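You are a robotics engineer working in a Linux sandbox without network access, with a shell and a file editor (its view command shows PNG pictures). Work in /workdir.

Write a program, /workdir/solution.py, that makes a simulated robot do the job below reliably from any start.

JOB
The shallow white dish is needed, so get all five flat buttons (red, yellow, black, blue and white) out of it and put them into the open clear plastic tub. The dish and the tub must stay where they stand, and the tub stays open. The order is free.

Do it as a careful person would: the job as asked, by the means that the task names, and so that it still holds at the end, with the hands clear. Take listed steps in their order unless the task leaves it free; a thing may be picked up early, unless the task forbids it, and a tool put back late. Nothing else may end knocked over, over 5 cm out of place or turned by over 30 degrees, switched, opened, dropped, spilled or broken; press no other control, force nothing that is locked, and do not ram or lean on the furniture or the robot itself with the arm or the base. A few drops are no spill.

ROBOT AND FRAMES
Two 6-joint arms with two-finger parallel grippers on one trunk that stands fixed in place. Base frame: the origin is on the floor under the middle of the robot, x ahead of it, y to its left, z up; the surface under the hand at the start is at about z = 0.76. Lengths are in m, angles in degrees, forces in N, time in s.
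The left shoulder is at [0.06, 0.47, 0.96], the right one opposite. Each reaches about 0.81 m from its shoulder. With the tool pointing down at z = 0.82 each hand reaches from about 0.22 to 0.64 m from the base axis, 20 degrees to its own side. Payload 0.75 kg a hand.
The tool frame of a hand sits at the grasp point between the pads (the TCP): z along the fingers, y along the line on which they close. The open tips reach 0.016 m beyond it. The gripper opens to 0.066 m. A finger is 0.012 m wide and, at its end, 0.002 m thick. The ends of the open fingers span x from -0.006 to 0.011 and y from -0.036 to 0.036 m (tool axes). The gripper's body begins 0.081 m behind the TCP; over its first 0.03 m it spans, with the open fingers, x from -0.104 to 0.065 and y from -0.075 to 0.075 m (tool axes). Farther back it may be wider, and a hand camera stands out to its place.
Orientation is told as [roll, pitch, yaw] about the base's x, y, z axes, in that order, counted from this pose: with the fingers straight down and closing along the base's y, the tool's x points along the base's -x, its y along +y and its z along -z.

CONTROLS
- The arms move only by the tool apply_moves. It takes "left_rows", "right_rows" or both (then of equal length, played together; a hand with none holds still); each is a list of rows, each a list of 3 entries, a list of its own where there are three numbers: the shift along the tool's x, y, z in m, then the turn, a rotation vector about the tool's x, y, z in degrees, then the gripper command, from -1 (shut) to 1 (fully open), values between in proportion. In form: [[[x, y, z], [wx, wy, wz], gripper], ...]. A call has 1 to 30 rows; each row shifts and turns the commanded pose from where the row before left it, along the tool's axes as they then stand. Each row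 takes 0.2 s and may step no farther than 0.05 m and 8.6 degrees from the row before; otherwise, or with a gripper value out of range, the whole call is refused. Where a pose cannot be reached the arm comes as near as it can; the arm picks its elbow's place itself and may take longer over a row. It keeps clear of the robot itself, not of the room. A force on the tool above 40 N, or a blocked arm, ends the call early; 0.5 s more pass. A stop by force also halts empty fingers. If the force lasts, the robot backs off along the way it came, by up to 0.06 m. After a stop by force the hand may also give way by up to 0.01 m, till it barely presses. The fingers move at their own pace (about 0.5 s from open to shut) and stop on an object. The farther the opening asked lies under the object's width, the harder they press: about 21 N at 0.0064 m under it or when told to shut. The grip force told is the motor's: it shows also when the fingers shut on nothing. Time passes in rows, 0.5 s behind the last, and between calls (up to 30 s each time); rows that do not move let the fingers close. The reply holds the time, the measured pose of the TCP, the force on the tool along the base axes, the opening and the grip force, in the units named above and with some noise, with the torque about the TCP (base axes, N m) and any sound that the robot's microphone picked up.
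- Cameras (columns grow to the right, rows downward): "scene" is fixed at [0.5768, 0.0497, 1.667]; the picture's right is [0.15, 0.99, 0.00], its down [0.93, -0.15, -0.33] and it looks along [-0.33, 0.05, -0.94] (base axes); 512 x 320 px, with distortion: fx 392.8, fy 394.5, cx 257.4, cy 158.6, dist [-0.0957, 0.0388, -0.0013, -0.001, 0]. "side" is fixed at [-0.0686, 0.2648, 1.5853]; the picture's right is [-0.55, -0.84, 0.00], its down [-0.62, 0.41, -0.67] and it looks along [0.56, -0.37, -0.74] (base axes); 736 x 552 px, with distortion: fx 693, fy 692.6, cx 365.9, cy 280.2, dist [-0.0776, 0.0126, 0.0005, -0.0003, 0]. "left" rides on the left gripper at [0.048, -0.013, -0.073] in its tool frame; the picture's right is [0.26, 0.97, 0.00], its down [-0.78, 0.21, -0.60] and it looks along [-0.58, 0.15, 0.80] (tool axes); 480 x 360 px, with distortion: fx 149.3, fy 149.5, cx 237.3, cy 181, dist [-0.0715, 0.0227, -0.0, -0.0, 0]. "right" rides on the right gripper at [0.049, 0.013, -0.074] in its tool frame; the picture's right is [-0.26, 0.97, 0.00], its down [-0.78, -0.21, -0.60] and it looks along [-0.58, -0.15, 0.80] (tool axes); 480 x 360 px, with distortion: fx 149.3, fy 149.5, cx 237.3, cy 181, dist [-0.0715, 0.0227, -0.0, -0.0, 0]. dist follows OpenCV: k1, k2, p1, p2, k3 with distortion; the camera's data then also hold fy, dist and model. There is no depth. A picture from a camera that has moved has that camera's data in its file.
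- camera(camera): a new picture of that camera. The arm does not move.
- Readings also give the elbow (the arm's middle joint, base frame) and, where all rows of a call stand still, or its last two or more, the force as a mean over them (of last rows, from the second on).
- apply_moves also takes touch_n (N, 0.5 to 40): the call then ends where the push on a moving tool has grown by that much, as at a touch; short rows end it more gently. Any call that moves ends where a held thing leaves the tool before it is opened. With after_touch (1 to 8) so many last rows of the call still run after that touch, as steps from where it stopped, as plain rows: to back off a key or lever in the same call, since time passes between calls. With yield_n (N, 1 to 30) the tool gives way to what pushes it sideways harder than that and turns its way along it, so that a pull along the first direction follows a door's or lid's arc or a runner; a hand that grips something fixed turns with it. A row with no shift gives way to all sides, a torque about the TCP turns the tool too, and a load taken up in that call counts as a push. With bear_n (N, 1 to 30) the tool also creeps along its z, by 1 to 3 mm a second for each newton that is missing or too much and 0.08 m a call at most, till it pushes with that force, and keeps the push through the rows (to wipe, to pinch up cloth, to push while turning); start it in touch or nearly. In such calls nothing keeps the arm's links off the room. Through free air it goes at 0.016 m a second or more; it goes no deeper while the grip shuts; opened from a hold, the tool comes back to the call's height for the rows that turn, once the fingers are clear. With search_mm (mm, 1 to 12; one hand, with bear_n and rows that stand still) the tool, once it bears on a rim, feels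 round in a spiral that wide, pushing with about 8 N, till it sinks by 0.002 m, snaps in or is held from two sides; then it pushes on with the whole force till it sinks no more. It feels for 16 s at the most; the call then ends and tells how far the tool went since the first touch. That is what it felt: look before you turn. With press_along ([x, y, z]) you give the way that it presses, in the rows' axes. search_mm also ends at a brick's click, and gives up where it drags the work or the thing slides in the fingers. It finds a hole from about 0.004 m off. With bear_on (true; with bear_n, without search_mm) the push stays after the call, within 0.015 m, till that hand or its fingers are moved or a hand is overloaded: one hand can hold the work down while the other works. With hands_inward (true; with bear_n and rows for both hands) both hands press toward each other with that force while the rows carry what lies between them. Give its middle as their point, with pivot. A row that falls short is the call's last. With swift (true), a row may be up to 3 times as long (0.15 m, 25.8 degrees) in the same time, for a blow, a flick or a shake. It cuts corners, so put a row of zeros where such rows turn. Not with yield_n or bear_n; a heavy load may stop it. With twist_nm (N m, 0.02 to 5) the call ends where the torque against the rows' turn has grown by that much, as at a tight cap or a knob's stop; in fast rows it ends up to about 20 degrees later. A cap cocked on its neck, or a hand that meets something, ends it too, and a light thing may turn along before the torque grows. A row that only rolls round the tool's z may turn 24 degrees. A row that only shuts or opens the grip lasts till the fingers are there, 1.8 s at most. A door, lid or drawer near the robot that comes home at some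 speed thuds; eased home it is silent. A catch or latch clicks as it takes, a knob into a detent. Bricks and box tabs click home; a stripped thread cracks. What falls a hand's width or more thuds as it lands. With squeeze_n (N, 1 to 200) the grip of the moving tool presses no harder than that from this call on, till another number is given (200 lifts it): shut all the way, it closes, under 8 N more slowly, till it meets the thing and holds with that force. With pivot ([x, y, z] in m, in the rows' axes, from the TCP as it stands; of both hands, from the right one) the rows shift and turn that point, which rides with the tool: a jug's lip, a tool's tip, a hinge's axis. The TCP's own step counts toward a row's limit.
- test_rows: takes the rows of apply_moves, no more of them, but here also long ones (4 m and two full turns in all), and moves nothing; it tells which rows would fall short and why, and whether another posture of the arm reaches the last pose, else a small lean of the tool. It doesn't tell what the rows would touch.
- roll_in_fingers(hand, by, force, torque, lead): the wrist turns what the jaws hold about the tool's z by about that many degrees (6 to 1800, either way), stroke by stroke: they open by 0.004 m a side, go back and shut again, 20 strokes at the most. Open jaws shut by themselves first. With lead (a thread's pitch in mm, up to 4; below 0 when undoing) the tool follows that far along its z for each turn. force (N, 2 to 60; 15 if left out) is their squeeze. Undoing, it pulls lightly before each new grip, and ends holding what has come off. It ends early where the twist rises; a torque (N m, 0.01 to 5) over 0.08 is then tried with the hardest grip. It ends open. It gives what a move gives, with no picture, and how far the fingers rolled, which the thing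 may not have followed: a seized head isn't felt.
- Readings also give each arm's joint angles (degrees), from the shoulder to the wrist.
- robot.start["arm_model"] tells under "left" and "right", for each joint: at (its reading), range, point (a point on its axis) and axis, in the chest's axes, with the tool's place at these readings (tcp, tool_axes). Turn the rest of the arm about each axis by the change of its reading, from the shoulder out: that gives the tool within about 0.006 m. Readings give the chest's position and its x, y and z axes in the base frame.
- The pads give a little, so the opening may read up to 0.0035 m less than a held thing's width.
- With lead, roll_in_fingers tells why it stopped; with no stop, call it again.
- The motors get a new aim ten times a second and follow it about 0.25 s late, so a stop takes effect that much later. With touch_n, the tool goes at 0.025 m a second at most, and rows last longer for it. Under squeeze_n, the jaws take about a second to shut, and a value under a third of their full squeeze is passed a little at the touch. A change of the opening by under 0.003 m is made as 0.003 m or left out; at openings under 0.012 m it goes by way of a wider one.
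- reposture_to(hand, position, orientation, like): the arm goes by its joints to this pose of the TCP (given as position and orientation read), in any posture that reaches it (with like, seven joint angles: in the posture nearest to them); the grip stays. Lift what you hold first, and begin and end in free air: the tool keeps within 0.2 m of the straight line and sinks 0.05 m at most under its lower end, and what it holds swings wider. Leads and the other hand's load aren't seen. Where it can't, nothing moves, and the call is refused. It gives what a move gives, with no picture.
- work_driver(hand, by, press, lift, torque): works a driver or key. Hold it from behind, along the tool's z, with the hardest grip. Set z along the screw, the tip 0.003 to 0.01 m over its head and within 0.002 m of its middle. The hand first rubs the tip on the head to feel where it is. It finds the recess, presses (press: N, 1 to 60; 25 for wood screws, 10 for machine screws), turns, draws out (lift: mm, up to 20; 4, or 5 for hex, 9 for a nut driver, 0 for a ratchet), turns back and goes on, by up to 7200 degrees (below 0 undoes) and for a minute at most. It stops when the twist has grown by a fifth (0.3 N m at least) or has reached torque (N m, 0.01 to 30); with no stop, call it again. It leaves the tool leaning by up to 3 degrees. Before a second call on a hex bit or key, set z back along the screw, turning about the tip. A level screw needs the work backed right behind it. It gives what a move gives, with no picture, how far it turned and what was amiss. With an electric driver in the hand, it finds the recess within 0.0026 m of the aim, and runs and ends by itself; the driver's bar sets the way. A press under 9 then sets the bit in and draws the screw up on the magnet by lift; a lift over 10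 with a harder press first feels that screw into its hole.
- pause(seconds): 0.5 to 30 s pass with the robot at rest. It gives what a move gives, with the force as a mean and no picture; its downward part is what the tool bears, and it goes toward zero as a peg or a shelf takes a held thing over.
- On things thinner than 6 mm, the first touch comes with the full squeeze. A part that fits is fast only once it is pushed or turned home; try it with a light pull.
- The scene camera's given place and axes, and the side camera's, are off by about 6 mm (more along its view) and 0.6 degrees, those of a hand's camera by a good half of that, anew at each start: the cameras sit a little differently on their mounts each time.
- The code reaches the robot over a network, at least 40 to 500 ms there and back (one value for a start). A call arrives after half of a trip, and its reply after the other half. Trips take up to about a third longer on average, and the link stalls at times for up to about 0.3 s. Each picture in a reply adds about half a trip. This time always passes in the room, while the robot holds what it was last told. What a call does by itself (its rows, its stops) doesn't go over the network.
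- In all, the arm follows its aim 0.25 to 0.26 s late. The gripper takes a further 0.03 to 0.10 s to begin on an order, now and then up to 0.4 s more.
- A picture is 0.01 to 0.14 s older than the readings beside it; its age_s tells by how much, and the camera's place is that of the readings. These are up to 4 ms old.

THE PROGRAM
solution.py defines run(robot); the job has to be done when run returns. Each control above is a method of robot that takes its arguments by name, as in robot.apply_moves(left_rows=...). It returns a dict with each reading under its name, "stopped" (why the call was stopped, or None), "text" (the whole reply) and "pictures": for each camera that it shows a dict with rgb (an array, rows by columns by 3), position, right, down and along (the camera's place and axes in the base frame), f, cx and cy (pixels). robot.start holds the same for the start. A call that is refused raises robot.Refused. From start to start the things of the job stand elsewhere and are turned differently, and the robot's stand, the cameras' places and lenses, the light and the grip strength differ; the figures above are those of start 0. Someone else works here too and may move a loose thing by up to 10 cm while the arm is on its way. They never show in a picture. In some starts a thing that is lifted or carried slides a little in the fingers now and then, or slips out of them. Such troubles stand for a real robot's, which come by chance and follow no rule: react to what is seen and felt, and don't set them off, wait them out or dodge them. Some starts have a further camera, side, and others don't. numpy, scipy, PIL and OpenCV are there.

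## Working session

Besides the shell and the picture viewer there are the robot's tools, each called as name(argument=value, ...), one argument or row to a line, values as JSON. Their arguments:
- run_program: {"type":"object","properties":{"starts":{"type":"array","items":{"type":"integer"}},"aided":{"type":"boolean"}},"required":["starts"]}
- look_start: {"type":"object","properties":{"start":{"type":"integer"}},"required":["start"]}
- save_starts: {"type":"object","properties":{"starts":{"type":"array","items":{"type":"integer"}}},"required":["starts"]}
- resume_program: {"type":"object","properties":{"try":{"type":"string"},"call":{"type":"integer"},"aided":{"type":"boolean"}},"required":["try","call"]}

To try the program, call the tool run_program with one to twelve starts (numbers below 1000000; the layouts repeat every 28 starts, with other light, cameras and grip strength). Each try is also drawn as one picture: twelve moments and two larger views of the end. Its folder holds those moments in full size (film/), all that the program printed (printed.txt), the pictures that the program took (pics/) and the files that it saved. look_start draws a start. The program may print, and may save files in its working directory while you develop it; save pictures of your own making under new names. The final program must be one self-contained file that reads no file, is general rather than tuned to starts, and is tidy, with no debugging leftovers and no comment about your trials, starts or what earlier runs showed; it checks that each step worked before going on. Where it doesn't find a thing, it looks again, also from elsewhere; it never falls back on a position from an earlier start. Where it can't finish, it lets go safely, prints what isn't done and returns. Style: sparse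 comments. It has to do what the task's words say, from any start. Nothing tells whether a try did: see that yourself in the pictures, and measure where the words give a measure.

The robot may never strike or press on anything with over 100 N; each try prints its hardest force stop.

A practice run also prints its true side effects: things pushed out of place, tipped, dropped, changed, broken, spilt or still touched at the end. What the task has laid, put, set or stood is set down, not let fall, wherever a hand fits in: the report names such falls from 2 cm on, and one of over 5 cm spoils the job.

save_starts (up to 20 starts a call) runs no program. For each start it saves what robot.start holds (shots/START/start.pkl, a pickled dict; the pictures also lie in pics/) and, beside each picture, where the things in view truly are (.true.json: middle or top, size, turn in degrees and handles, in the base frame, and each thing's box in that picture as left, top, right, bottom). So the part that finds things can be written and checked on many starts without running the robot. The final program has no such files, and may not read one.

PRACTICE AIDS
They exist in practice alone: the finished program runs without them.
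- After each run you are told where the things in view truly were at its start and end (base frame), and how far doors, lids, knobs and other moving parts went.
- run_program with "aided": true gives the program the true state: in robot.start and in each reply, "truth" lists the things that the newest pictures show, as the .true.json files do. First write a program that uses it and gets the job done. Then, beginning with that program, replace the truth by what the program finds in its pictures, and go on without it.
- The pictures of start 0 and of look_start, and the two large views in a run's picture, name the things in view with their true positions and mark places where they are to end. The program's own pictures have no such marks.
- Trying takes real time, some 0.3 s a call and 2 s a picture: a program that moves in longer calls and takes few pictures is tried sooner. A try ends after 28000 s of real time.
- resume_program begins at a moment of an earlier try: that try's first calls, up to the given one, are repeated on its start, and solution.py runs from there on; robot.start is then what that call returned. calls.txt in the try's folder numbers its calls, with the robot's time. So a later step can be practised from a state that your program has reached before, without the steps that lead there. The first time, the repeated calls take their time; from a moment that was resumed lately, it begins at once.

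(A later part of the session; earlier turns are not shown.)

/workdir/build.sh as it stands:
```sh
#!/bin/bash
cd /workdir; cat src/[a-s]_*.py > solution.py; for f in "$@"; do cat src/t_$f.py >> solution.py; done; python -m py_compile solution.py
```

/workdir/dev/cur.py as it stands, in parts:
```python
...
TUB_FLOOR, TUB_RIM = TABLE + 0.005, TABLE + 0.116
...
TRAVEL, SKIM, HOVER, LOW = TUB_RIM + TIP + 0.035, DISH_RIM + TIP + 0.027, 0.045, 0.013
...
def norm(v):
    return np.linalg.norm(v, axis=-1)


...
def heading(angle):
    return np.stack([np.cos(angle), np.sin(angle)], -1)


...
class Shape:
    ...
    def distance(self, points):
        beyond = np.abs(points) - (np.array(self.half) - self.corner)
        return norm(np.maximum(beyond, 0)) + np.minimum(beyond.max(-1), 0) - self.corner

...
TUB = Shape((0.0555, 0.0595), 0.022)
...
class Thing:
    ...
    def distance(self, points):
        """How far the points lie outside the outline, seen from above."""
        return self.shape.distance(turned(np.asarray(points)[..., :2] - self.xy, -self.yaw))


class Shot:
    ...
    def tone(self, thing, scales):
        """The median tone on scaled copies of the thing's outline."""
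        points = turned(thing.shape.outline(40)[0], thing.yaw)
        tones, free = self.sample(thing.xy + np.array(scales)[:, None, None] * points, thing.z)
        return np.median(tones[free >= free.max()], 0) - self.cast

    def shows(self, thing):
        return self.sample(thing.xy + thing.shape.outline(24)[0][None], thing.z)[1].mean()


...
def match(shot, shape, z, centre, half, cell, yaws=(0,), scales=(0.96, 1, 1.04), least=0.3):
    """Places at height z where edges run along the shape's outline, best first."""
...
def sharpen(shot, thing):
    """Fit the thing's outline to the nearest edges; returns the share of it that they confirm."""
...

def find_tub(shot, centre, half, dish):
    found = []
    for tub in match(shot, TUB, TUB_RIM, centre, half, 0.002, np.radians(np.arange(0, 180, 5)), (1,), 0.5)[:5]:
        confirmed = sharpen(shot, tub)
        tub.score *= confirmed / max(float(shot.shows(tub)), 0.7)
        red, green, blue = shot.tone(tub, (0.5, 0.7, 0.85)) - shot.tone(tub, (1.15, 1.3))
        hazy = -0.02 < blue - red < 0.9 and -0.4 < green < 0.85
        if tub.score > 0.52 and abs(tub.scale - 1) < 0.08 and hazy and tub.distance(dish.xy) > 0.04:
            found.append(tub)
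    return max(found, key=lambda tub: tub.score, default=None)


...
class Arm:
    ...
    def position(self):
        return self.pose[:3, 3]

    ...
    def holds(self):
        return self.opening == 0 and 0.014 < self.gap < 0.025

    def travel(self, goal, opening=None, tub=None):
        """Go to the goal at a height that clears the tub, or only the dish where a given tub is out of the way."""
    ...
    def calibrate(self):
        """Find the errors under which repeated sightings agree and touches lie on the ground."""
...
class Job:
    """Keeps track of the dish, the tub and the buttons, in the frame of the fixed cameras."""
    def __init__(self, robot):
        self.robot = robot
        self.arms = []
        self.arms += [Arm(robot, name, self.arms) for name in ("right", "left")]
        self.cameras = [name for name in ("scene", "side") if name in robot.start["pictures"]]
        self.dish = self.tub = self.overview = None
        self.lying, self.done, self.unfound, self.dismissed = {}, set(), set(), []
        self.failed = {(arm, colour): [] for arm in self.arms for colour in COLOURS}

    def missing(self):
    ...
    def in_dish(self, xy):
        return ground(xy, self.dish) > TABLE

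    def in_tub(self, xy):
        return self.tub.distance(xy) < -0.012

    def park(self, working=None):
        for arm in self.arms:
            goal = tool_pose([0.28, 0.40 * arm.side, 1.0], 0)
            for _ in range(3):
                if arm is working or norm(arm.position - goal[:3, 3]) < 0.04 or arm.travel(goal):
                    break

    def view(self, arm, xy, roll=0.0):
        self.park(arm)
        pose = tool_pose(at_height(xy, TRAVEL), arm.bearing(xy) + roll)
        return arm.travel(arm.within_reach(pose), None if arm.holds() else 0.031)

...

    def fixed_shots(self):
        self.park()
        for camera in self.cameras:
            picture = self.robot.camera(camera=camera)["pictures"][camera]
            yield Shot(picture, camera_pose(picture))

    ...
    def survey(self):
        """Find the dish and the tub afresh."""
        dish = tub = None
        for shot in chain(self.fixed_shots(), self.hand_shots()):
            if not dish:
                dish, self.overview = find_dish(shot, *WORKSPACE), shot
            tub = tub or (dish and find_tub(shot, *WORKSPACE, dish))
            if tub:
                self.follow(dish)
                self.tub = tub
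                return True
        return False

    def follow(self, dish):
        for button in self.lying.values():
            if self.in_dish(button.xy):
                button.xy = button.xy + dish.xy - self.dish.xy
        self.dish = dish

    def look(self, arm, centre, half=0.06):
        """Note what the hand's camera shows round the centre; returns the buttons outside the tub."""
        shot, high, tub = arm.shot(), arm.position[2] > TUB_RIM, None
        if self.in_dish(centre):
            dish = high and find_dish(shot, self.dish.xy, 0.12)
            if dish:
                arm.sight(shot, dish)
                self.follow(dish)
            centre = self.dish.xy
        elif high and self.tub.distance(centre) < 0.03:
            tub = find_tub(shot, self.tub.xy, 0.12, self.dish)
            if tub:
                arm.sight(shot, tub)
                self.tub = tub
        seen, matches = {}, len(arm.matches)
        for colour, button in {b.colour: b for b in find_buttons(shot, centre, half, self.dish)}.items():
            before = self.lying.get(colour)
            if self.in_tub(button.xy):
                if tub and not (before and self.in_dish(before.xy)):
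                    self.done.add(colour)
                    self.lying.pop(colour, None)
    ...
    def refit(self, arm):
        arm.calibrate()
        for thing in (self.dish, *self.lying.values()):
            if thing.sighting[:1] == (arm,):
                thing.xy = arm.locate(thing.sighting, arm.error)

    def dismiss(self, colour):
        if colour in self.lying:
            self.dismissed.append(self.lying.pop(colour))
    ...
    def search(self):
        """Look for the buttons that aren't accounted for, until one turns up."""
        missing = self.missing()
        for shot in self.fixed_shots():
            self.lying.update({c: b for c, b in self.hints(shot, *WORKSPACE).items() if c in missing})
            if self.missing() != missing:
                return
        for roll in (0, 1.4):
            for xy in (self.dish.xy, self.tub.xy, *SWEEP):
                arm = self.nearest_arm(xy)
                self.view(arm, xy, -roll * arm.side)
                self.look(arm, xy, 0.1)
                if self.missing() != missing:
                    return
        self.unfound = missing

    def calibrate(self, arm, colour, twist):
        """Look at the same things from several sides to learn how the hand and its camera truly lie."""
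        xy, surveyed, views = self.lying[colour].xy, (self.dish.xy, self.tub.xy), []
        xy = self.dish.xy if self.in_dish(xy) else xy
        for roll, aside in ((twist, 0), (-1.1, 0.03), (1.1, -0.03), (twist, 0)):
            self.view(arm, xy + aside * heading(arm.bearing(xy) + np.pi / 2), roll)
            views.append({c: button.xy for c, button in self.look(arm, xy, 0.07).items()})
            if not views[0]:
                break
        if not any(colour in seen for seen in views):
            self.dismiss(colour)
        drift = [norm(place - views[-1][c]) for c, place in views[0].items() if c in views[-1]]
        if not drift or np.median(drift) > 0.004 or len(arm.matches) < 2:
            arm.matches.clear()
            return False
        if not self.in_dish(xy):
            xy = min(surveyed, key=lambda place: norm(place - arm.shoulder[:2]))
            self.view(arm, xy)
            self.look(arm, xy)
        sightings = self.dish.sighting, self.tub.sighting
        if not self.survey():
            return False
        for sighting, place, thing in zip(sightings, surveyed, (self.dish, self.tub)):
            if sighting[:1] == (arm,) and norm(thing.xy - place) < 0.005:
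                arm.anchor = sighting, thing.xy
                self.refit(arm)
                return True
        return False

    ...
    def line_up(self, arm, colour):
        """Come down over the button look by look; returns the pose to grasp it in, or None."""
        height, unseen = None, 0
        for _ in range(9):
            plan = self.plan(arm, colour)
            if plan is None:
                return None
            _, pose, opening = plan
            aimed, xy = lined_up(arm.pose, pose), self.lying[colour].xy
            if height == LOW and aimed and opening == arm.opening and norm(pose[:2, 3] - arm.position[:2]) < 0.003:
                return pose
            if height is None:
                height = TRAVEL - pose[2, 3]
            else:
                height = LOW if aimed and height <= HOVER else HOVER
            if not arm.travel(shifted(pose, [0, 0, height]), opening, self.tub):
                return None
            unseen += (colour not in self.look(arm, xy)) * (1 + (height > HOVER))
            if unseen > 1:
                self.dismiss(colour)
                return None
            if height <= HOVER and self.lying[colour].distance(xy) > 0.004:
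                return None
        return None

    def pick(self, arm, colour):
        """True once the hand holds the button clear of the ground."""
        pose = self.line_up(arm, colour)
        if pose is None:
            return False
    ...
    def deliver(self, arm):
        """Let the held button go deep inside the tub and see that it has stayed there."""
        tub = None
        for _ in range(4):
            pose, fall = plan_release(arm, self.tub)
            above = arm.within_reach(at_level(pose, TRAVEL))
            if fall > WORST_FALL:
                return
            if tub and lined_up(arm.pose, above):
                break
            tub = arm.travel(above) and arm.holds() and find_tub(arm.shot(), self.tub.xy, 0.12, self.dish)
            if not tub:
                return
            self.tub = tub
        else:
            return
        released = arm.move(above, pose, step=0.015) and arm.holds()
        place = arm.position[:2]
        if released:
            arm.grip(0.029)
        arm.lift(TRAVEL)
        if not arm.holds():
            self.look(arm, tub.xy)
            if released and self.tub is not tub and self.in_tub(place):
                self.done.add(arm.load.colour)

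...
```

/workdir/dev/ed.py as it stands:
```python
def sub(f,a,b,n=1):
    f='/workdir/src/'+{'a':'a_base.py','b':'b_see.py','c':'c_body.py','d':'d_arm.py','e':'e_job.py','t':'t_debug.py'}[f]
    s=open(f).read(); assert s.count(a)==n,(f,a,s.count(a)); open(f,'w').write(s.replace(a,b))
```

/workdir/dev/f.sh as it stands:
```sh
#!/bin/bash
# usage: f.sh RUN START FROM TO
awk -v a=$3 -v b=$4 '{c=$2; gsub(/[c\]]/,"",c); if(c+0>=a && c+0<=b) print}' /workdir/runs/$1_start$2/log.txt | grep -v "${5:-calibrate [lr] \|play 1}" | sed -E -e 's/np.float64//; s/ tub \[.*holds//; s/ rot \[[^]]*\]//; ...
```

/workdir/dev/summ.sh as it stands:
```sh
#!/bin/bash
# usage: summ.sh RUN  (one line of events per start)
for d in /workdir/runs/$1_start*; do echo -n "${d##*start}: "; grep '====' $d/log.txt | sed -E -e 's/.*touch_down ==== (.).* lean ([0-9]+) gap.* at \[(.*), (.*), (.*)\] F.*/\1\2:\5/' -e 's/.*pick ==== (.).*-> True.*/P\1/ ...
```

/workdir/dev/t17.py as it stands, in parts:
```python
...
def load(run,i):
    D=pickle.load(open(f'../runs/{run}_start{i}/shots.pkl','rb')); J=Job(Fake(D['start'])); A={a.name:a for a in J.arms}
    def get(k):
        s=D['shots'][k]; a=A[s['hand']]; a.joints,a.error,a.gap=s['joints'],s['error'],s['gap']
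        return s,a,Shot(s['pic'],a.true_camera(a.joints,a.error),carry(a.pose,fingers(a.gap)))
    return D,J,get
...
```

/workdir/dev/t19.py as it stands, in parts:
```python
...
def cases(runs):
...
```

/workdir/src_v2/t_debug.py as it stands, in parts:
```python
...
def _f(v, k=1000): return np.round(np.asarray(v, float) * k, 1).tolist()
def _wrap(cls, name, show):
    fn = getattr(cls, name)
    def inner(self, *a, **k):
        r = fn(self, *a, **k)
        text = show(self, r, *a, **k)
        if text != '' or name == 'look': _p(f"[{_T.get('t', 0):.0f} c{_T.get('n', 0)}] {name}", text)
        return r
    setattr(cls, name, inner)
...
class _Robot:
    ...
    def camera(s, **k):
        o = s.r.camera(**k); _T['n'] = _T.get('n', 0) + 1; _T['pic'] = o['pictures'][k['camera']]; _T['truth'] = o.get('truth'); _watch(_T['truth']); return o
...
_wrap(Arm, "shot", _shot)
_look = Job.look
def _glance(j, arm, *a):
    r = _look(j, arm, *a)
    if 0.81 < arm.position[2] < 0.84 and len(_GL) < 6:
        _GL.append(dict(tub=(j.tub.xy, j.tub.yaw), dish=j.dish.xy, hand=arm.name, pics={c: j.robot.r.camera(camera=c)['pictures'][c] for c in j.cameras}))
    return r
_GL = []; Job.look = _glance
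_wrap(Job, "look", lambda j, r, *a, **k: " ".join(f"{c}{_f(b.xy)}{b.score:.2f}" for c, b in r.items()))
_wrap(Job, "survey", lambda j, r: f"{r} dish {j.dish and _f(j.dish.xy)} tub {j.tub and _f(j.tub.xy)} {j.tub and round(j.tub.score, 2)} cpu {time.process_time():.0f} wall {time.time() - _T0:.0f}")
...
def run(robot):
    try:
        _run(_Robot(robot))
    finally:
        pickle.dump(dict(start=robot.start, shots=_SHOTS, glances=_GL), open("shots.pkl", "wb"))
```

```bash
cd /workdir; dev/summ.sh 014; grep -n 'dismiss' runs/014_start9/log.txt runs/014_start14/log.txt
```

```text
0: tub(383,-44) dish(430,150) search cl T0:6.4 Pl dish(428,148) D T0:0.9 Pl dish(428,146) STOP D search T0:0.4 Pl dish(433,144) D T0:0.3 Pl D T0:0.5 Pl dish(426,147) D 
12: tub(325,-90) dish(380,100) search cl T0:-0.5 Pl D T0:0.1 Pl dish(383,101) D T0:-0.1 Pl D MISSl-yellow T0:-0.3 Pl D T0:-0.2 Pl D 
13: tub(306,-101) dish(430,150) search cl T0:-2.3 SLIP MISSl-blue dish(428,148) T0:-3.9 Pl dish(428,144) NODELIVER SLIP search NOCAL NOCAL T30:-0.4 Pl D T0:-0.4 Pl dish(430,142) NODELIVER NODELIVER NODELIVER NODELIVER D T0:-0.6 Pl dish(432,141) NODELIVER D T0:-0.1 Pl dish(431,139) NODELIVER NODELIVER D T0:0.1 Pl dish(430,137) NODELIVER NODELIVER NODELIVER NODELIVER NODELIVER NODELIVER NODELIVER NODELIVER NODELIVER NODELIVER D 
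14: tub(416,-81) dish(430,150) search cl T0:-0.6 Pl T5:0.3 S cr DISMISS-blue MISSr-blue search T10:0.4 Pr D T0:0.2 Pl T5:1.2 dish(430,148) S T0:-1.9 Pr D T0:-0.2 Pl T5:0.3 dish(432,148) S T5:-1.6 Pr D T0:0.3 Pl T5:0.2 S T5:-0.6 Pr D T0:0.1 Pl T5:0.3 S T5:-0.6 Pr D 
15: tub(345,-96) dish(380,100) search cl T0:0.9 Pl D T0:0.2 Pl dish(381,97) D T0:0.2 Pl D T0:-0.0 Pl D T0:0.3 Pl dish(381,95) D 
19: tub(454,-102) dish(480,200) search cl T0:2.3 Pl T0:-0.0 dish(482,197) S cr T5:-0.5 Pr D T0:0.1 Pl T0:-0.6 dish(484,197) S T0:-0.2 Pr D T5:-0.3 Pl T0:-0.2 S T0:0.0 Pr D T0:0.2 Pl T0:-0.5 dish(484,195) S T0:-0.1 Pr D T0:-0.1 Pl T0:-0.6 dish(486,194) S T0:-0.1 HELD Pr D 
22: tub(356,-131) dish(380,150) search cl T5:2.7 Pl T0:2.7 S cr T0:2.0 Pr D T0:-0.1 Pl T0:1.6 S T0:-0.0 Pr D T0:-0.0 Pl T0:1.2 dish(383,148) S T0:0.1 MISSr-white DISMISS-white MISSr-white search T5:-0.3 HELD Pr D T0:0.1 Pl T0:1.4 dish(384,152) S T0:0.2 Pr D T0:0.3 Pl T0:1.4 dish(386,151) S T0:0.4 Pr D 
26: tub(344,-97) dish(380,100) search cl T0:1.5 Pl D T0:0.2 Pl dish(381,98) D T0:-0.2 Pl D MISSl-black T0:0.1 Pl dish(384,98) D T0:0.1 Pl dish(386,98) D 
3: tub(318,-183) dish(380,0) search cr T5:-3.2 Pr D T0:-0.4 Pr dish(381,3) D T5:0.2 Pr D T5:-0.0 Pr D T0:-0.2 Pr dish(387,5) D 
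45: tub(399,-139) dish(430,150) search cl T0:-1.3 Pl T0:-0.2 S tub(344,-153) NOCAL cr T0:-1.0 Pr D T0:-0.3 Pl T0:-0.2 dish(430,148) S T0:-0.1 Pr D T0:-0.0 Pl T0:-0.0 dish(432,147) S T0:0.0 Pr D T0:-0.0 Pl T0:0.3 dish(434,144) S T0:0.3 HELD Pr D T0:-0.0 Pl T0:-0.1 S T0:-0.1 Pr D 
5: tub(355,-170) dish(380,0) search cr T5:-1.3 Pr dish(383,-2) D T5:-0.3 Pr dish(385,-3) D T0:-0.3 Pr D T5:-0.9 Pr dish(389,-3) D T0:-0.3 Pr D 
9: tub(442,-102) dish(430,50) search cl T5:3.3 Pl T0:0.0 dish(431,47) S cr T0:0.2 Pr D DISMISS-white MISSl-white search T10:1.0 Pl T0:0.2 dish(431,45) S T0:0.1 Pr D DISMISS-white MISSl-white search T15:-1.1 Pl T0:1.0 S T0:-0.1 Pr D T20:1.4 HELD Pl F0:3.8 NOSET dish(431,42) T0:0.7 HELD S T0:0.2 Pr D T5:-0.6 HELD Pl T0:0.1 S T0:0.3 Pr D 
runs/014_start9/log.txt:129:[150 c86] dismiss ==== white
runs/014_start9/log.txt:217:[256 c149] dismiss ==== white
runs/014_start14/log.txt:96:[111 c64] dismiss ==== blue
```

```bash
cd /workdir; dev/f.sh 014 9 78 104 'calibrate [lr] \|play 1\|shot'; echo; dev/f.sh 014 14 54 70 'calibrate [lr] \|play 1\|shot'; echo; dev/f.sh 014 22 164 186 'calibrate [lr] \|play 1\|shot'
```

```text
[137 c79] move r to [451.5, -86.0, 801.0] yaw 40 lean 0 err [-0.8, 0.7, 1.9] gap 20.3  
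[138 c80] grip r gap 29.5 at [450.6, -85.3, 802.9] 0.1 
[141 c81] move r to [450.6, -85.3, 927.0] yaw 40 lean 0 err [1.0, 0.9, 2.0] gap 29.5  
[141 c82] look 
[141 c82] deliver ==== right () -> None False
[145 c83] move r to [280.0, -400.0, 1000.0] yaw 0 lean 0 err [-2.7, 0.1, -3.6] gap 29.5  
[145 c84] survey True dish [427.7, 51.1] tub [441.5, -97.7] 0.66
[150 c85] move l to [443.3, 72.2, 927.0] yaw 68 lean 0 err [-1.9, -1.3, -3.7] gap 27.6  
[150 c86] look red[406.3, 44.0]0.94 yellow[428.8, 29.0]0.97 black[449.4, 44.9]0.99
[150 c86] dismiss ==== white
[150 c86] pick ==== left ('white',) -> False False
[154 c87] move l to [280.0, 400.0, 1000.0] yaw 0 lean 0 err [-0.4, -0.7, -1.8] gap 27.6  
[154 c88] survey True dish [427.7, 51.1] tub [441.2, -97.3] 0.62
[154 c90] search ==== lying [('yellow', [429.1, 29.1]), ('red', [406.6, 44.0]), ('black', [449.7, 44.9]), ('white', [445.9, 62.0])] done ['blue']
[161 c91] move l to [405.1, 44.6, 927.0] yaw -22 lean 10 err [-0.4, 0.7, 0.1] gap 27.6  
[161 c92] look white[440.9, 70.5]0.66 yellow[427.4, 29.5]0.97 red[406.4, 44.4]0.99 black[449.7, 44.8]0.99
[164 c93] move l to [405.0, 45.0, 825.8] yaw -22 lean 10 err [0.5, -2.6, 2.0] gap 27.6  
[164 c94] look yellow[428.8, 29.9]0.84 red[406.8, 44.4]0.96
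[168 c95] move l to [405.4, 45.0, 793.8] yaw -22 lean 10 err [0.4, -0.5, 0.9] gap 27.6  
[168 c96] look yellow[429.6, 30.0]0.70 red[406.5, 44.4]0.91
[171 c97] move l to [405.1, 45.0, 789.8] yaw -22 lean 10 err [1.1, 0.5, -1.0] gap 27.6  
[172 c98] move l to [405.1, 45.0, 789.8] yaw -22 lean 10 err [-1.6, 1.0, -4.1] gap 27.6  
[174 c99] move l to [405.1, 45.0, 789.8] yaw -22 lean 10 err [-1.6, 0.8, -1.6] gap 27.6  
[175 c100] move l to [403.5, 45.9, 783.3] yaw -23 lean 9 err [1.0, -0.4, -1.6] gap 27.6  
[178 c103] touch_down ==== True lean 10 gap 24 at [0.4, -0.3, 1.0]
[180 c104] grip l gap 20.5 at [405.6, 45.2, 781.6] 23.6 

[95 c54] move r to [422.1, -88.3, 927.0] yaw 47 lean 0 err [0.6, -0.8, -0.8] gap 31.0  
[95 c55] look 
[99 c56] move r to [280.0, -400.0, 1000.0] yaw 0 lean 0 err [-1.1, -1.2, -0.7] gap 31.0  
[99 c57] survey True dish [436.1, 142.1] tub [422.1, -88.3] 0.85
[99 c57] calibrate ==== right ('blue', (0.0)) -> True False
[105 c58] move r to [305.1, 20.5, 927.0] yaw 112 lean 0 err [-7.4, 2.0, 1.3] gap 36.0  
[105 c59] look blue[307.5, 19.8]0.96
[107 c60] move r to [307.5, 19.8, 825.0] yaw 112 lean 0 err [0.2, 0.3, 2.8] gap 36.0  
[108 c61] move r to [307.5, 19.8, 821.0] yaw 112 lean 0 err [0.6, 0.9, 2.1] gap 36.0  
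[108 c62] look 
[111 c63] move r to [307.5, 19.8, 789.0] yaw 112 lean 0 err [-0.7, -1.7, -2.6] gap 36.0  
[111 c64] look 
[111 c64] dismiss ==== blue
[111 c64] pick ==== right ('blue',) -> False False
[117 c65] move r to [280.0, -400.0, 1000.0] yaw 0 lean 0 err [1.1, -1.1, 1.1] gap 36.0  
[117 c66] survey True dish [436.1, 142.1] tub [422.2, -88.2] 0.85
[117 c68] search ==== lying [('yellow', [437.1, 120.1]), ('red', [414.9, 135.4]), ('black', [458.9, 135.4]), ('white', [450.9, 162.9]), ('blue', [315.
[125 c69] move r to [314.1, 101.9, 927.0] yaw 68 lean 15 err [-6.1, 4.2, 3.2] gap 36.0  
[125 c70] look blue[321.1, 86.4]0.98

[292 c164] move r to [256.6, 29.5, 821.0] yaw 60 lean 0 err [-0.2, 0.4, 2.1] gap 36.3  
[292 c165] look white[258.0, 30.0]0.95
[294 c166] move r to [258.0, 30.0, 789.0] yaw 60 lean 0 err [-0.9, 1.0, 0.7] gap 36.3  
[294 c167] look 
[296 c168] move r to [258.0, 30.0, 785.0] yaw 60 lean 0 err [0.4, 0.4, -0.5] gap 36.3  
[298 c169] move r to [258.4, 30.4, 778.5] yaw 60 lean 0 err [0.3, -0.5, 0.3] gap 36.3  
[303 c174] touch_down ==== True lean 0 gap 24 at [0.7, -0.7, 0.1]
[304 c175] grip r gap 0.0 at [258.6, 29.2, 776.1] 24.0 
[306 c176] grip r gap 36.0 at [256.8, 30.1, 776.0] 0.0 
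[308 c177] move r to [256.8, 30.1, 825.0] yaw 60 lean 0 err [1.6, -0.5, -1.2] gap 36.0  
[308 c177] pick ==== right ('white',) -> False False
[312 c178] move r to [280.0, -400.0, 1000.0] yaw 0 lean 0 err [-4.1, 1.1, -1.2] gap 36.0  
[312 c179] survey True dish [385.3, 153.1] tub [363.3, -122.5] 0.8
[318 c180] move r to [258.0, 30.0, 927.0] yaw 82 lean 0 err [-0.6, 2.3, -2.2] gap 36.0  
[318 c181] look 
[318 c181] dismiss ==== white
[318 c181] pick ==== right ('white',) -> False False
[322 c182] move r to [280.0, -400.0, 1000.0] yaw 0 lean 0 err [-2.3, 0.8, -3.1] gap 36.0  
[322 c183] survey True dish [385.3, 153.0] tub [363.3, -122.4] 0.76
[322 c184] search ==== lying [('yellow', [386.4, 131.0]), ('black', [408.5, 146.7]), ('white', [341.5, 21.8])] done ['blue', 'red']
[330 c185] move r to [341.1, 23.3, 927.0] yaw 105 lean 10 err [-1.7, 2.7, 1.8] gap 36.0  
[330 c186] look white[344.1, 26.8]0.96
```

```bash
cd /workdir; dev/f.sh 014 12 88 104 'calibrate [lr] \|play 1\|shot'; echo; dev/f.sh 014 26 80 96 'calibrate [lr] \|play 1\|shot'; echo; dev/f.sh 014 9 198 232 'calibrate [lr] \|shot'
```

```text
[168 c88] grip l gap 28.5 at [317.4, -88.5, 809.5] 0.1 
[170 c89] move l to [317.4, -88.5, 927.0] yaw 140 lean 8 err [0.0, 1.5, -7.1] gap 28.5  
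[170 c90] look 
[170 c90] deliver ==== left () -> None False
[179 c92] move l to [280.0, 400.0, 1000.0] yaw 0 lean 0 err [-6.2, -2.7, -4.9] gap 28.5  
[179 c93] survey True dish [382.5, 99.1] tub [326.8, -91.0] 0.79
[184 c94] move l to [383.3, 77.5, 927.0] yaw 60 lean 0 err [2.9, 3.2, -0.8] gap 31.4  
[184 c95] look yellow[384.8, 75.2]0.95 black[405.3, 90.9]0.99
[187 c96] move l to [386.3, 77.8, 825.0] yaw 60 lean 0 err [-0.5, -1.0, -0.8] gap 31.4  
[187 c97] look yellow[368.3, 101.1]0.81 black[405.4, 91.2]0.90
[187 c97] pick ==== left ('yellow',) -> False False
[192 c98] move l to [280.0, 400.0, 1000.0] yaw 0 lean 0 err [-0.7, -3.0, -3.2] gap 31.4  
[192 c99] survey True dish [382.5, 99.1] tub [326.8, -91.0] 0.79
[197 c100] move l to [404.8, 91.3, 927.0] yaw -22 lean 0 err [0.6, 5.0, 0.1] gap 35.5  
[197 c101] look yellow[368.3, 100.9]0.96 black[405.0, 90.9]0.99
[200 c102] move l to [405.0, 90.9, 825.0] yaw -22 lean 0 err [2.0, -0.6, 2.3] gap 35.5  
[200 c103] look yellow[367.3, 100.7]0.96 black[405.4, 90.9]0.98
[204 c104] move l to [405.4, 90.9, 793.0] yaw -22 lean 0 err [0.1, -1.2, 1.1] gap 35.5  

[127 c80] move l to [346.4, -81.0, 816.3] yaw 80 lean 13 err [-1.2, 0.1, -0.7] gap 20.2  
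[129 c81] grip l gap 29.3 at [344.8, -80.9, 815.9] 0.1 
[131 c82] move l to [344.8, -80.9, 927.0] yaw 79 lean 13 err [1.5, -0.7, -1.2] gap 29.3  
[131 c83] look 
[131 c83] deliver ==== left () -> None False
[135 c84] move l to [280.0, 400.0, 1000.0] yaw 0 lean 0 err [-4.2, -1.5, -3.6] gap 29.3  
[135 c85] survey True dish [376.1, 106.4] tub [340.6, -90.5] 0.79
[140 c86] move l to [399.0, 100.5, 927.0] yaw 0 lean 0 err [1.6, 4.5, -1.9] gap 29.3  
[140 c87] look yellow[377.4, 84.4]0.96 black[398.1, 100.0]0.98
[142 c88] move l to [398.1, 100.0, 825.0] yaw 0 lean 0 err [1.0, -1.8, -0.8] gap 29.3  
[142 c89] look black[381.1, 124.2]0.97 yellow[376.9, 84.0]0.97
[142 c89] pick ==== left ('black',) -> False False
[147 c90] move l to [280.0, 400.0, 1000.0] yaw 0 lean 0 err [-0.1, -2.0, -3.7] gap 29.3  
[147 c91] survey True dish [376.1, 106.5] tub [340.5, -90.5] 0.78
[153 c92] move l to [376.7, 83.8, 927.0] yaw 82 lean 0 err [0.1, 3.3, -2.0] gap 36.3  
[153 c93] look yellow[376.2, 84.2]0.97 black[380.0, 124.8]0.98
[156 c94] move l to [376.2, 84.2, 825.0] yaw 82 lean 0 err [0.5, -2.7, 1.5] gap 36.3  
[156 c95] look yellow[376.3, 84.3]0.96 black[380.1, 124.5]0.97
[158 c96] move l to [376.3, 84.3, 793.0] yaw 82 lean 0 err [-1.5, 0.8, -0.3] gap 36.3  

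[341 c199] move r to [452.0, -85.5, 801.0] yaw 40 lean 0 err [1.2, 0.6, 1.8] gap 20.5  
[343 c200] grip r gap 28.5 at [453.0, -85.0, 802.8] 0.0 
[345 c201] move r to [453.0, -85.0, 927.0] yaw 40 lean 1 err [0.1, 0.3, -1.6] gap 28.5  
[345 c202] look 
[345 c202] deliver ==== right () -> None False
[349 c203] move r to [280.0, -400.0, 1000.0] yaw 0 lean 0 err [-0.5, -1.1, 0.5] gap 28.5  
[349 c204] survey True dish [428.3, 48.4] tub [441.4, -97.2] 0.63
[355 c205] move l to [447.8, 43.9, 927.0] yaw -38 lean 20 err [-0.5, 0.4, -3.5] gap 35.7  
[355 c206] look white[441.3, 68.6]0.66 black[450.3, 42.6]0.99
[357 c207] move l to [447.7, 44.6, 826.1] yaw -38 lean 20 err [1.5, -1.7, 0.3] gap 35.7  
[357 c208] look white[441.6, 68.8]0.66 black[450.4, 42.4]0.97
[360 c209] move l to [447.9, 44.3, 794.1] yaw -38 lean 20 err [0.0, 0.6, -2.2] gap 35.7  
[360 c210] look white[441.1, 68.8]0.70 black[450.5, 42.5]0.91
[363 c211] move l to [448.0, 44.5, 790.1] yaw -38 lean 20 err [-0.0, -0.2, -1.6] gap 35.7  
[365 c212] move l to [448.0, 44.2, 783.6] yaw -37 lean 20 err [0.0, -0.0, 0.8] gap 35.7  
[366 c213] play 1 z [447.8, 44.4, 782.5]
[367 c214] play 1 z [449.1, 43.7, 782.7]
[368 c215] play 1 z [449.4, 43.2, 782.6]
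[369 c216] play 1 z [449.4, 43.3, 782.5]
[369 c216] touch_down ==== True lean 20 gap 24 at [1.4, -1.1, 1.4]
[371 c217] grip l gap 20.3 at [450.2, 43.4, 782.5] 24.3 
[373 c218] move l to [450.2, 43.4, 825.0] yaw -38 lean 20 err [-2.6, 2.9, -7.6] gap 20.3 ==== FAIL 
[373 c218] pick ==== left ('black',) -> True True
[377 c219] move l to [298.0, 2.0, 825.0] yaw -83 lean 0 err [0.2, 2.1, -0.4] gap 20.3  
[378 c220] move l to [298.0, 2.0, 789.0] yaw -83 lean 0 err [-0.6, 0.6, -2.0] gap 20.3  
[380 c221] move l to [298.0, 2.0, 785.0] yaw -83 lean 0 err [-0.7, 1.1, -2.5] gap 20.3  
[381 c222] move l to [298.0, 2.0, 785.0] yaw -83 lean 0 err [-0.4, 0.2, -2.5] gap 20.3  
[382 c223] move l to [297.6, 2.2, 778.5] yaw -83 lean 0 err [0.9, -1.4, 2.4] gap 20.3  
[383 c224] play 1 z [298.5, 0.7, 780.8]
[384 c225] play 1 z [298.7, 0.5, 780.7]
[385 c226] play 1 z [298.7, 0.8, 779.8]
[385 c226] touch_down ==== False lean 0 gap 20 at [0.7, -1.2, 3.8]
[387 c227] move l to [298.7, 0.8, 825.0] yaw -83 lean 0 err [-0.2, 0.0, -6.5] gap 20.3  
[387 c227] set_down ==== left (array([0.298, 0.002]),) -> None True
[391 c228] move l to [280.0, 400.0, 1000.0] yaw 0 lean 0 err [-4.9, -3.8, -1.6] gap 20.3  
[391 c229] ==== TRUE button dish [431.0, 42.0, 772.0] -90.0 0
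[391 c229] survey True dish [426.8, 46.1] tub [441.2, -97.2] 0.65
[396 c230] move l to [296.0, 0.0, 825.0] yaw -83 lean 0 err [6.4, -1.9, 1.7] gap 20.3  
[398 c231] move l to [296.0, 0.0, 789.0] yaw -83 lean 0 err [-0.1, 1.2, -1.0] gap 20.3  
[399 c232] move l to [296.0, 0.0, 785.0] yaw -83 lean 0 err [-1.5, 0.5, -2.5] gap 20.3  
```

```bash
cd /workdir/dev; cat > t22.py <<'E'
from t19 import *
from dataclasses import replace
rng=np.random.default_rng(0)
def near(shot,tub,half,yaws):
    c=match(shot,TUB,TUB_RIM,tub.xy,half,0.002,tub.yaw+np.radians(yaws),(0.97,1,1.03),0.1)
    if not c: return None
    t=c[0]; m=t.score; cf=sharpen(shot,t); t.score*=cf/max(float(shot.shows(t)),.7); t.m=m
    return t
sh=lambda t,tub: t and (np.round((t.xy-tub.xy)*1e3).tolist(),round(t.m,2),round(t.score,2),round(t.scale,3))
F=[];D,J,get=load('014',13)
last=[s['error'] for s in D['shots'] if s['hand']=='right'][-1]; print(np.degrees(last[:6]),last[6:9])
for run,i,k,s,a,shot,dish,tub,T in cases(['014']):
    if i==13:
        if a.name=='right' or k%4==0: print(i,k,a.name[0],sh(near(shot,tub,.03,[-3,0,3,87,90,93]),tub))
        else:
            t=near(shot,tub,.03,[-3,0,3,87,90,93])
            if not t or norm(t.xy-tub.xy)>.008: print('BAD',k,sh(t,tub))
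    if i==13 or k%3==0:
      for _ in range(3):
        d=heading(rng.choice([rng.uniform(0,6.3),tub.yaw+np.pi/2*rng.integers(4)]))*rng.uniform(.03,.1)
        t=near(shot,replace(tub,xy=tub.xy+d),.03,[-3,0,3,87,90,93])
        if t and norm(t.xy-tub.xy)>.015: F.append((round(t.score,2),round(t.m,2),i,round(norm(d)*1e3),round(norm(t.xy-tub.xy)*1e3)))
print(len(F),sorted(F)[::-1][:15])
E
time python3 t22.py | sed 's/np.float64//g'
```

```text
[0. 0. 0. 0. 0. 0.] [0. 0. 0.]
13 15 r ([9.0, 0.0], 0.64, 0.57, (0.959))
13 20 r ([9.0, 0.0], 0.61, 0.56, (0.957))
13 24 l ([-3.0, 1.0], 0.61, 0.62, (0.982))
13 32 l ([-3.0, 2.0], 0.52, 0.55, (0.97))
13 40 l ([-3.0, 1.0], 0.57, 0.55, (0.979))
13 48 l ([-4.0, 1.0], 0.59, 0.63, (0.976))
13 52 l ([-3.0, 2.0], 0.52, 0.55, (0.977))
13 56 l ([-1.0, -5.0], 0.56, 0.61, (1.038))
13 60 l ([0.0, -3.0], 0.54, 0.46, (1.008))
58 [(0.42, 0.5, 13, 35, 44), (0.38, 0.47, 13, 46, 43), (0.37, 0.44, 26, 88, 117), (0.35, 0.48, 26, 70, 94), (0.34, 0.5, 26, 97, 93), (0.34, 0.43, 0, 68, 88), (0.32, 0.49, 13, 33, 38), (0.3, 0.44, 3, 77, 64), (0.28, 0.39, 15, 46, 54), (0.27, 0.31, 45, 97, 72), (0.27, 0.31, 13, 83, 76), (0.27, 0.29, 14, 53, 49), (0.27, 0.29, 14, 42, 49), (0.26, 0.38, 13, 95, 68), (0.25, 0.39, 45, 88, 113)]
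real	0m17.574s
user	0m17.411s
sys	0m0.245s
```

```bash
cd /workdir/dev; cat > e1.py <<'E'
from ed import sub
sub('b','''def find_tub(shot, centre, half, dish):
    found = []
    for tub in match(shot, TUB, TUB_RIM, centre, half, 0.002, np.radians(np.arange(0, 180, 5)), (1,), 0.5)[:5]:
        confirmed = sharpen(shot, tub)
        tub.score *= confirmed / max(float(shot.shows(tub)), 0.7)
        red, green, blue = shot.tone(tub, (0.5, 0.7, 0.85)) - shot.tone(tub, (1.15, 1.3))
        hazy = -0.02 < blue - red < 0.9 and -0.4 < green < 0.85
        if tub.score > 0.52 and abs(tub.scale - 1) < 0.08 and hazy and tub.distance(dish.xy) > 0.04:
            found.append(tub)
    return max(found, key=lambda tub: tub.score, default=None)
''','''def tub_rims(shot, centre, half, yaws, scales, least):
    rims = match(shot, TUB, TUB_RIM, centre, half, 0.002, yaws, scales, least)[:5]
    for rim in rims:
        rim.score *= sharpen(shot, rim) / max(float(shot.shows(rim)), 0.7)
    return sorted((rim for rim in rims if rim.score > least and abs(rim.scale - 1) < 0.08), key=lambda rim: -rim.score)


def find_tub(shot, centre, half, dish):
    for tub in tub_rims(shot, centre, half, np.radians(np.arange(0, 180, 5)), (1,), 0.52):
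        red, green, blue = shot.tone(tub, (0.5, 0.7, 0.85)) - shot.tone(tub, (1.15, 1.3))
        if -0.02 < blue - red < 0.9 and -0.4 < green < 0.85 and tub.distance(dish.xy) > 0.04:
            return tub
    return None


def confirm_tub(shot, tub):
    """The tub as this picture shows it, if it stands about where it is thought to."""
    yaws = tub.yaw + np.radians([-3, 0, 3, 87, 90, 93])
    return next(iter(tub_rims(shot, tub.xy, 0.03, yaws, (0.97, 1, 1.03), 0.46)), None)
''')
sub('e','''        self.lying, self.done, self.unfound, self.dismissed = {}, set(), set(), []
''','''        self.lying, self.done, self.unfound, self.dismissed = {}, set(), set(), []
        self.poor_views = set()
''')
sub('e','''    def fixed_shots(self):
        self.park()
        for camera''','''    def fixed_shots(self):
        for camera''')
sub('e','''        dish = tub = None
        for shot in chain''','''        self.park()
        dish = tub = None
        for shot in chain''')
sub('e','''        missing = self.missing()
        for shot in self.fixed_shots():''','''        self.park()
        missing = self.missing()
        for shot in self.fixed_shots():''')
sub('e','''    def follow(self, dish):
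''','''    def check_tub(self, shots, view):
        """The tub as the shots show it, or None after a new survey. A view that hid an unmoved tub is let off."""
        known = self.tub
        tub = next(filter(None, (confirm_tub(shot, known) for shot in shots)), None)
        if tub or view in self.poor_views:
            return tub or known
        if self.survey() and norm(self.tub.xy - known.xy) < 0.012:
            self.poor_views.add(view)
        return None

    def follow(self, dish):
''')
sub('e','''            tub = find_tub(shot, self.tub.xy, 0.12, self.dish)
            if tub:
                arm.sight''','''            tub = confirm_tub(shot, self.tub)
            if tub:
                arm.sight''')
sub('e','''        if not self.in_dish(xy):
            xy = min(surveyed, key=lambda place: norm(place - arm.shoulder[:2]))
            self.view(arm, xy)
            self.look(arm, xy)
        sightings = self.dish.sighting, self.tub.sighting
''','''        arm.calibrate()
        for place in sorted(surveyed, key=lambda place: norm(place - arm.shoulder[:2])):
            if not any(thing.sighting[:1] == (arm,) for thing in (self.dish, self.tub)):
                self.view(arm, place)
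                self.look(arm, place)
        sightings = self.dish.sighting, self.tub.sighting
''')
sub('e','''            if height <= HOVER and self.lying[colour].distance(xy) > 0.004:
                return None
        return None
''','''            if height <= HOVER and self.lying[colour].distance(xy) > 0.004:
                return None
            if height == HOVER and self.tub.distance(xy) < 0.22:
                tub = self.check_tub(self.fixed_shots(), (arm, "past the arm"))
                if not tub or norm(tub.xy - self.tub.xy) > 0.015:
                    return None
        return None
''')
sub('e','''            tub = arm.travel(above) and arm.holds() and find_tub(arm.shot(), self.tub.xy, 0.12, self.dish)
''','''            tub = arm.travel(above) and arm.holds() and self.check_tub([arm.shot()], (arm, "from the hand"))
''')
sub('e','''            if released and self.tub is not tub and self.in_tub(place):''','''            if released and (self.tub is not tub or self.survey()) and self.in_tub(place):''')
sub('t','''_look = Job.look
def _glance(j, arm, *a):
    r = _look(j, arm, *a)
    if 0.81 < arm.position[2] < 0.84 and len(_GL) < 6:
        _GL.append(dict(tub=(j.tub.xy, j.tub.yaw), dish=j.dish.xy, hand=arm.name, pics={c: j.robot.r.camera(camera=c)['pictures'][c] for c in j.cameras}))
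    return r
_GL = []; Job.look = _glance
''','''_wrap(Job, "check_tub", lambda j, r, s, v: f"{v[1]} {_f(r.xy)} {r.score:.2f} {r.scale:.3f} {'==== BLIND' if r is j.tub else ''}" if r else "==== NOTUB")
''')
sub('t',', glances=_GL','')
E
python3 e1.py; cd ..; sed -i "s|-e 's/.\*TRUE button dish|-e 's/.*==== (BLIND\|NOTUB).*/\\\\1/' &|" dev/summ.sh; cat dev/summ.sh | cut -c500-800; ./build.sh debug; python3 -c "import solution" ; rm -f log.txt; cat dev/data.py | head -30; ls shots | wc -l
```

```text
=.*/search/; s/.*dismiss ==== (.*)/DISMISS-\1/' -e 's/.*==== (BLIND|NOTUB).*/\1/' -e 's/.*TRUE button dish \[([-0-9]*).0, ([-0-9]*).0.*/dish(\1,\2)/; s/.*TRUE plastic tub \[([-0-9]*).0, ([-0-9]*).0.*/tub(\1,\2)/; s/.*FAIL.*left the tool.*/SLIP/; s/.*FAIL.*stopped.*/STOP/; s/.*FAIL.*/HELD/' | tr '\n' 
import pickle,glob,re,numpy as np,cv2
def logs():
    out={}
    for f in sorted(glob.glob('/workdir/runs/00[68]_start*/log.pkl')):
        i=int(re.search(r'start(\d+)',f).group(1)); out[i]=pickle.load(open(f,'rb'))
    return dict(sorted(out.items()))
def tile(ims,n):
    h=max(i.shape[0] for i in ims); w=max(i.shape[1] for i in ims)
    out=np.zeros((h*((len(ims)+n-1)//n),w*n,3),np.uint8)
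    for k,i in enumerate(ims):
        if i.ndim==2: i=np.dstack([i]*3)
        out[k//n*h:k//n*h+i.shape[0],k%n*w:k%n*w+i.shape[1]]=i
    return out
def save(name,im): cv2.imwrite('/workdir/dev/'+name,im[...,::-1])
def label(im,t):
    im=np.ascontiguousarray(im).copy(); cv2.putText(im,str(t),(3,14),0,.45,(255,0,0),1); return im
40
```

```bash
cd /workdir/dev; cat > e2.py <<'E'
from ed import sub
sub('e','''    def check_tub(self, shots, view):
        """The tub as the shots show it, or None after a new survey. A view that hid an unmoved tub is let off."""
        known = self.tub
        tub = next(filter(None, (confirm_tub(shot, known) for shot in shots)), None)
        if tub or view in self.poor_views:
            return tub or known
        if self.survey()''','''    def check_tub(self, shot, view, slack=np.inf):
        """The tub as the shot shows it, or None after a new survey. A view that missed an unmoved tub is let off."""
        known, tub = self.tub, confirm_tub(shot, self.tub)
        if tub and norm(tub.xy - known.xy) < slack:
            return tub
        if view in self.poor_views:
            return known
        if self.survey()''')
sub('e','''            if height == HOVER and self.tub.distance(xy) < 0.22:
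                tub = self.check_tub(self.fixed_shots(), (arm, "past the arm"))
                if not tub or norm(tub.xy - self.tub.xy) > 0.015:
                    return None
''','''            if height == HOVER and not self.check_tub(next(self.fixed_shots()), (arm, "past the arm"), 0.012):
                return None
''')
sub('e','self.check_tub([arm.shot()], ','self.check_tub(arm.shot(), ')
sub('t','lambda j, r, s, v:','lambda j, r, s, v, *a:')
E
python3 e2.py; cd ..; ./build.sh debug; python3 -c "import solution" ; rm -f log.txt
```

```text
(no output)
```

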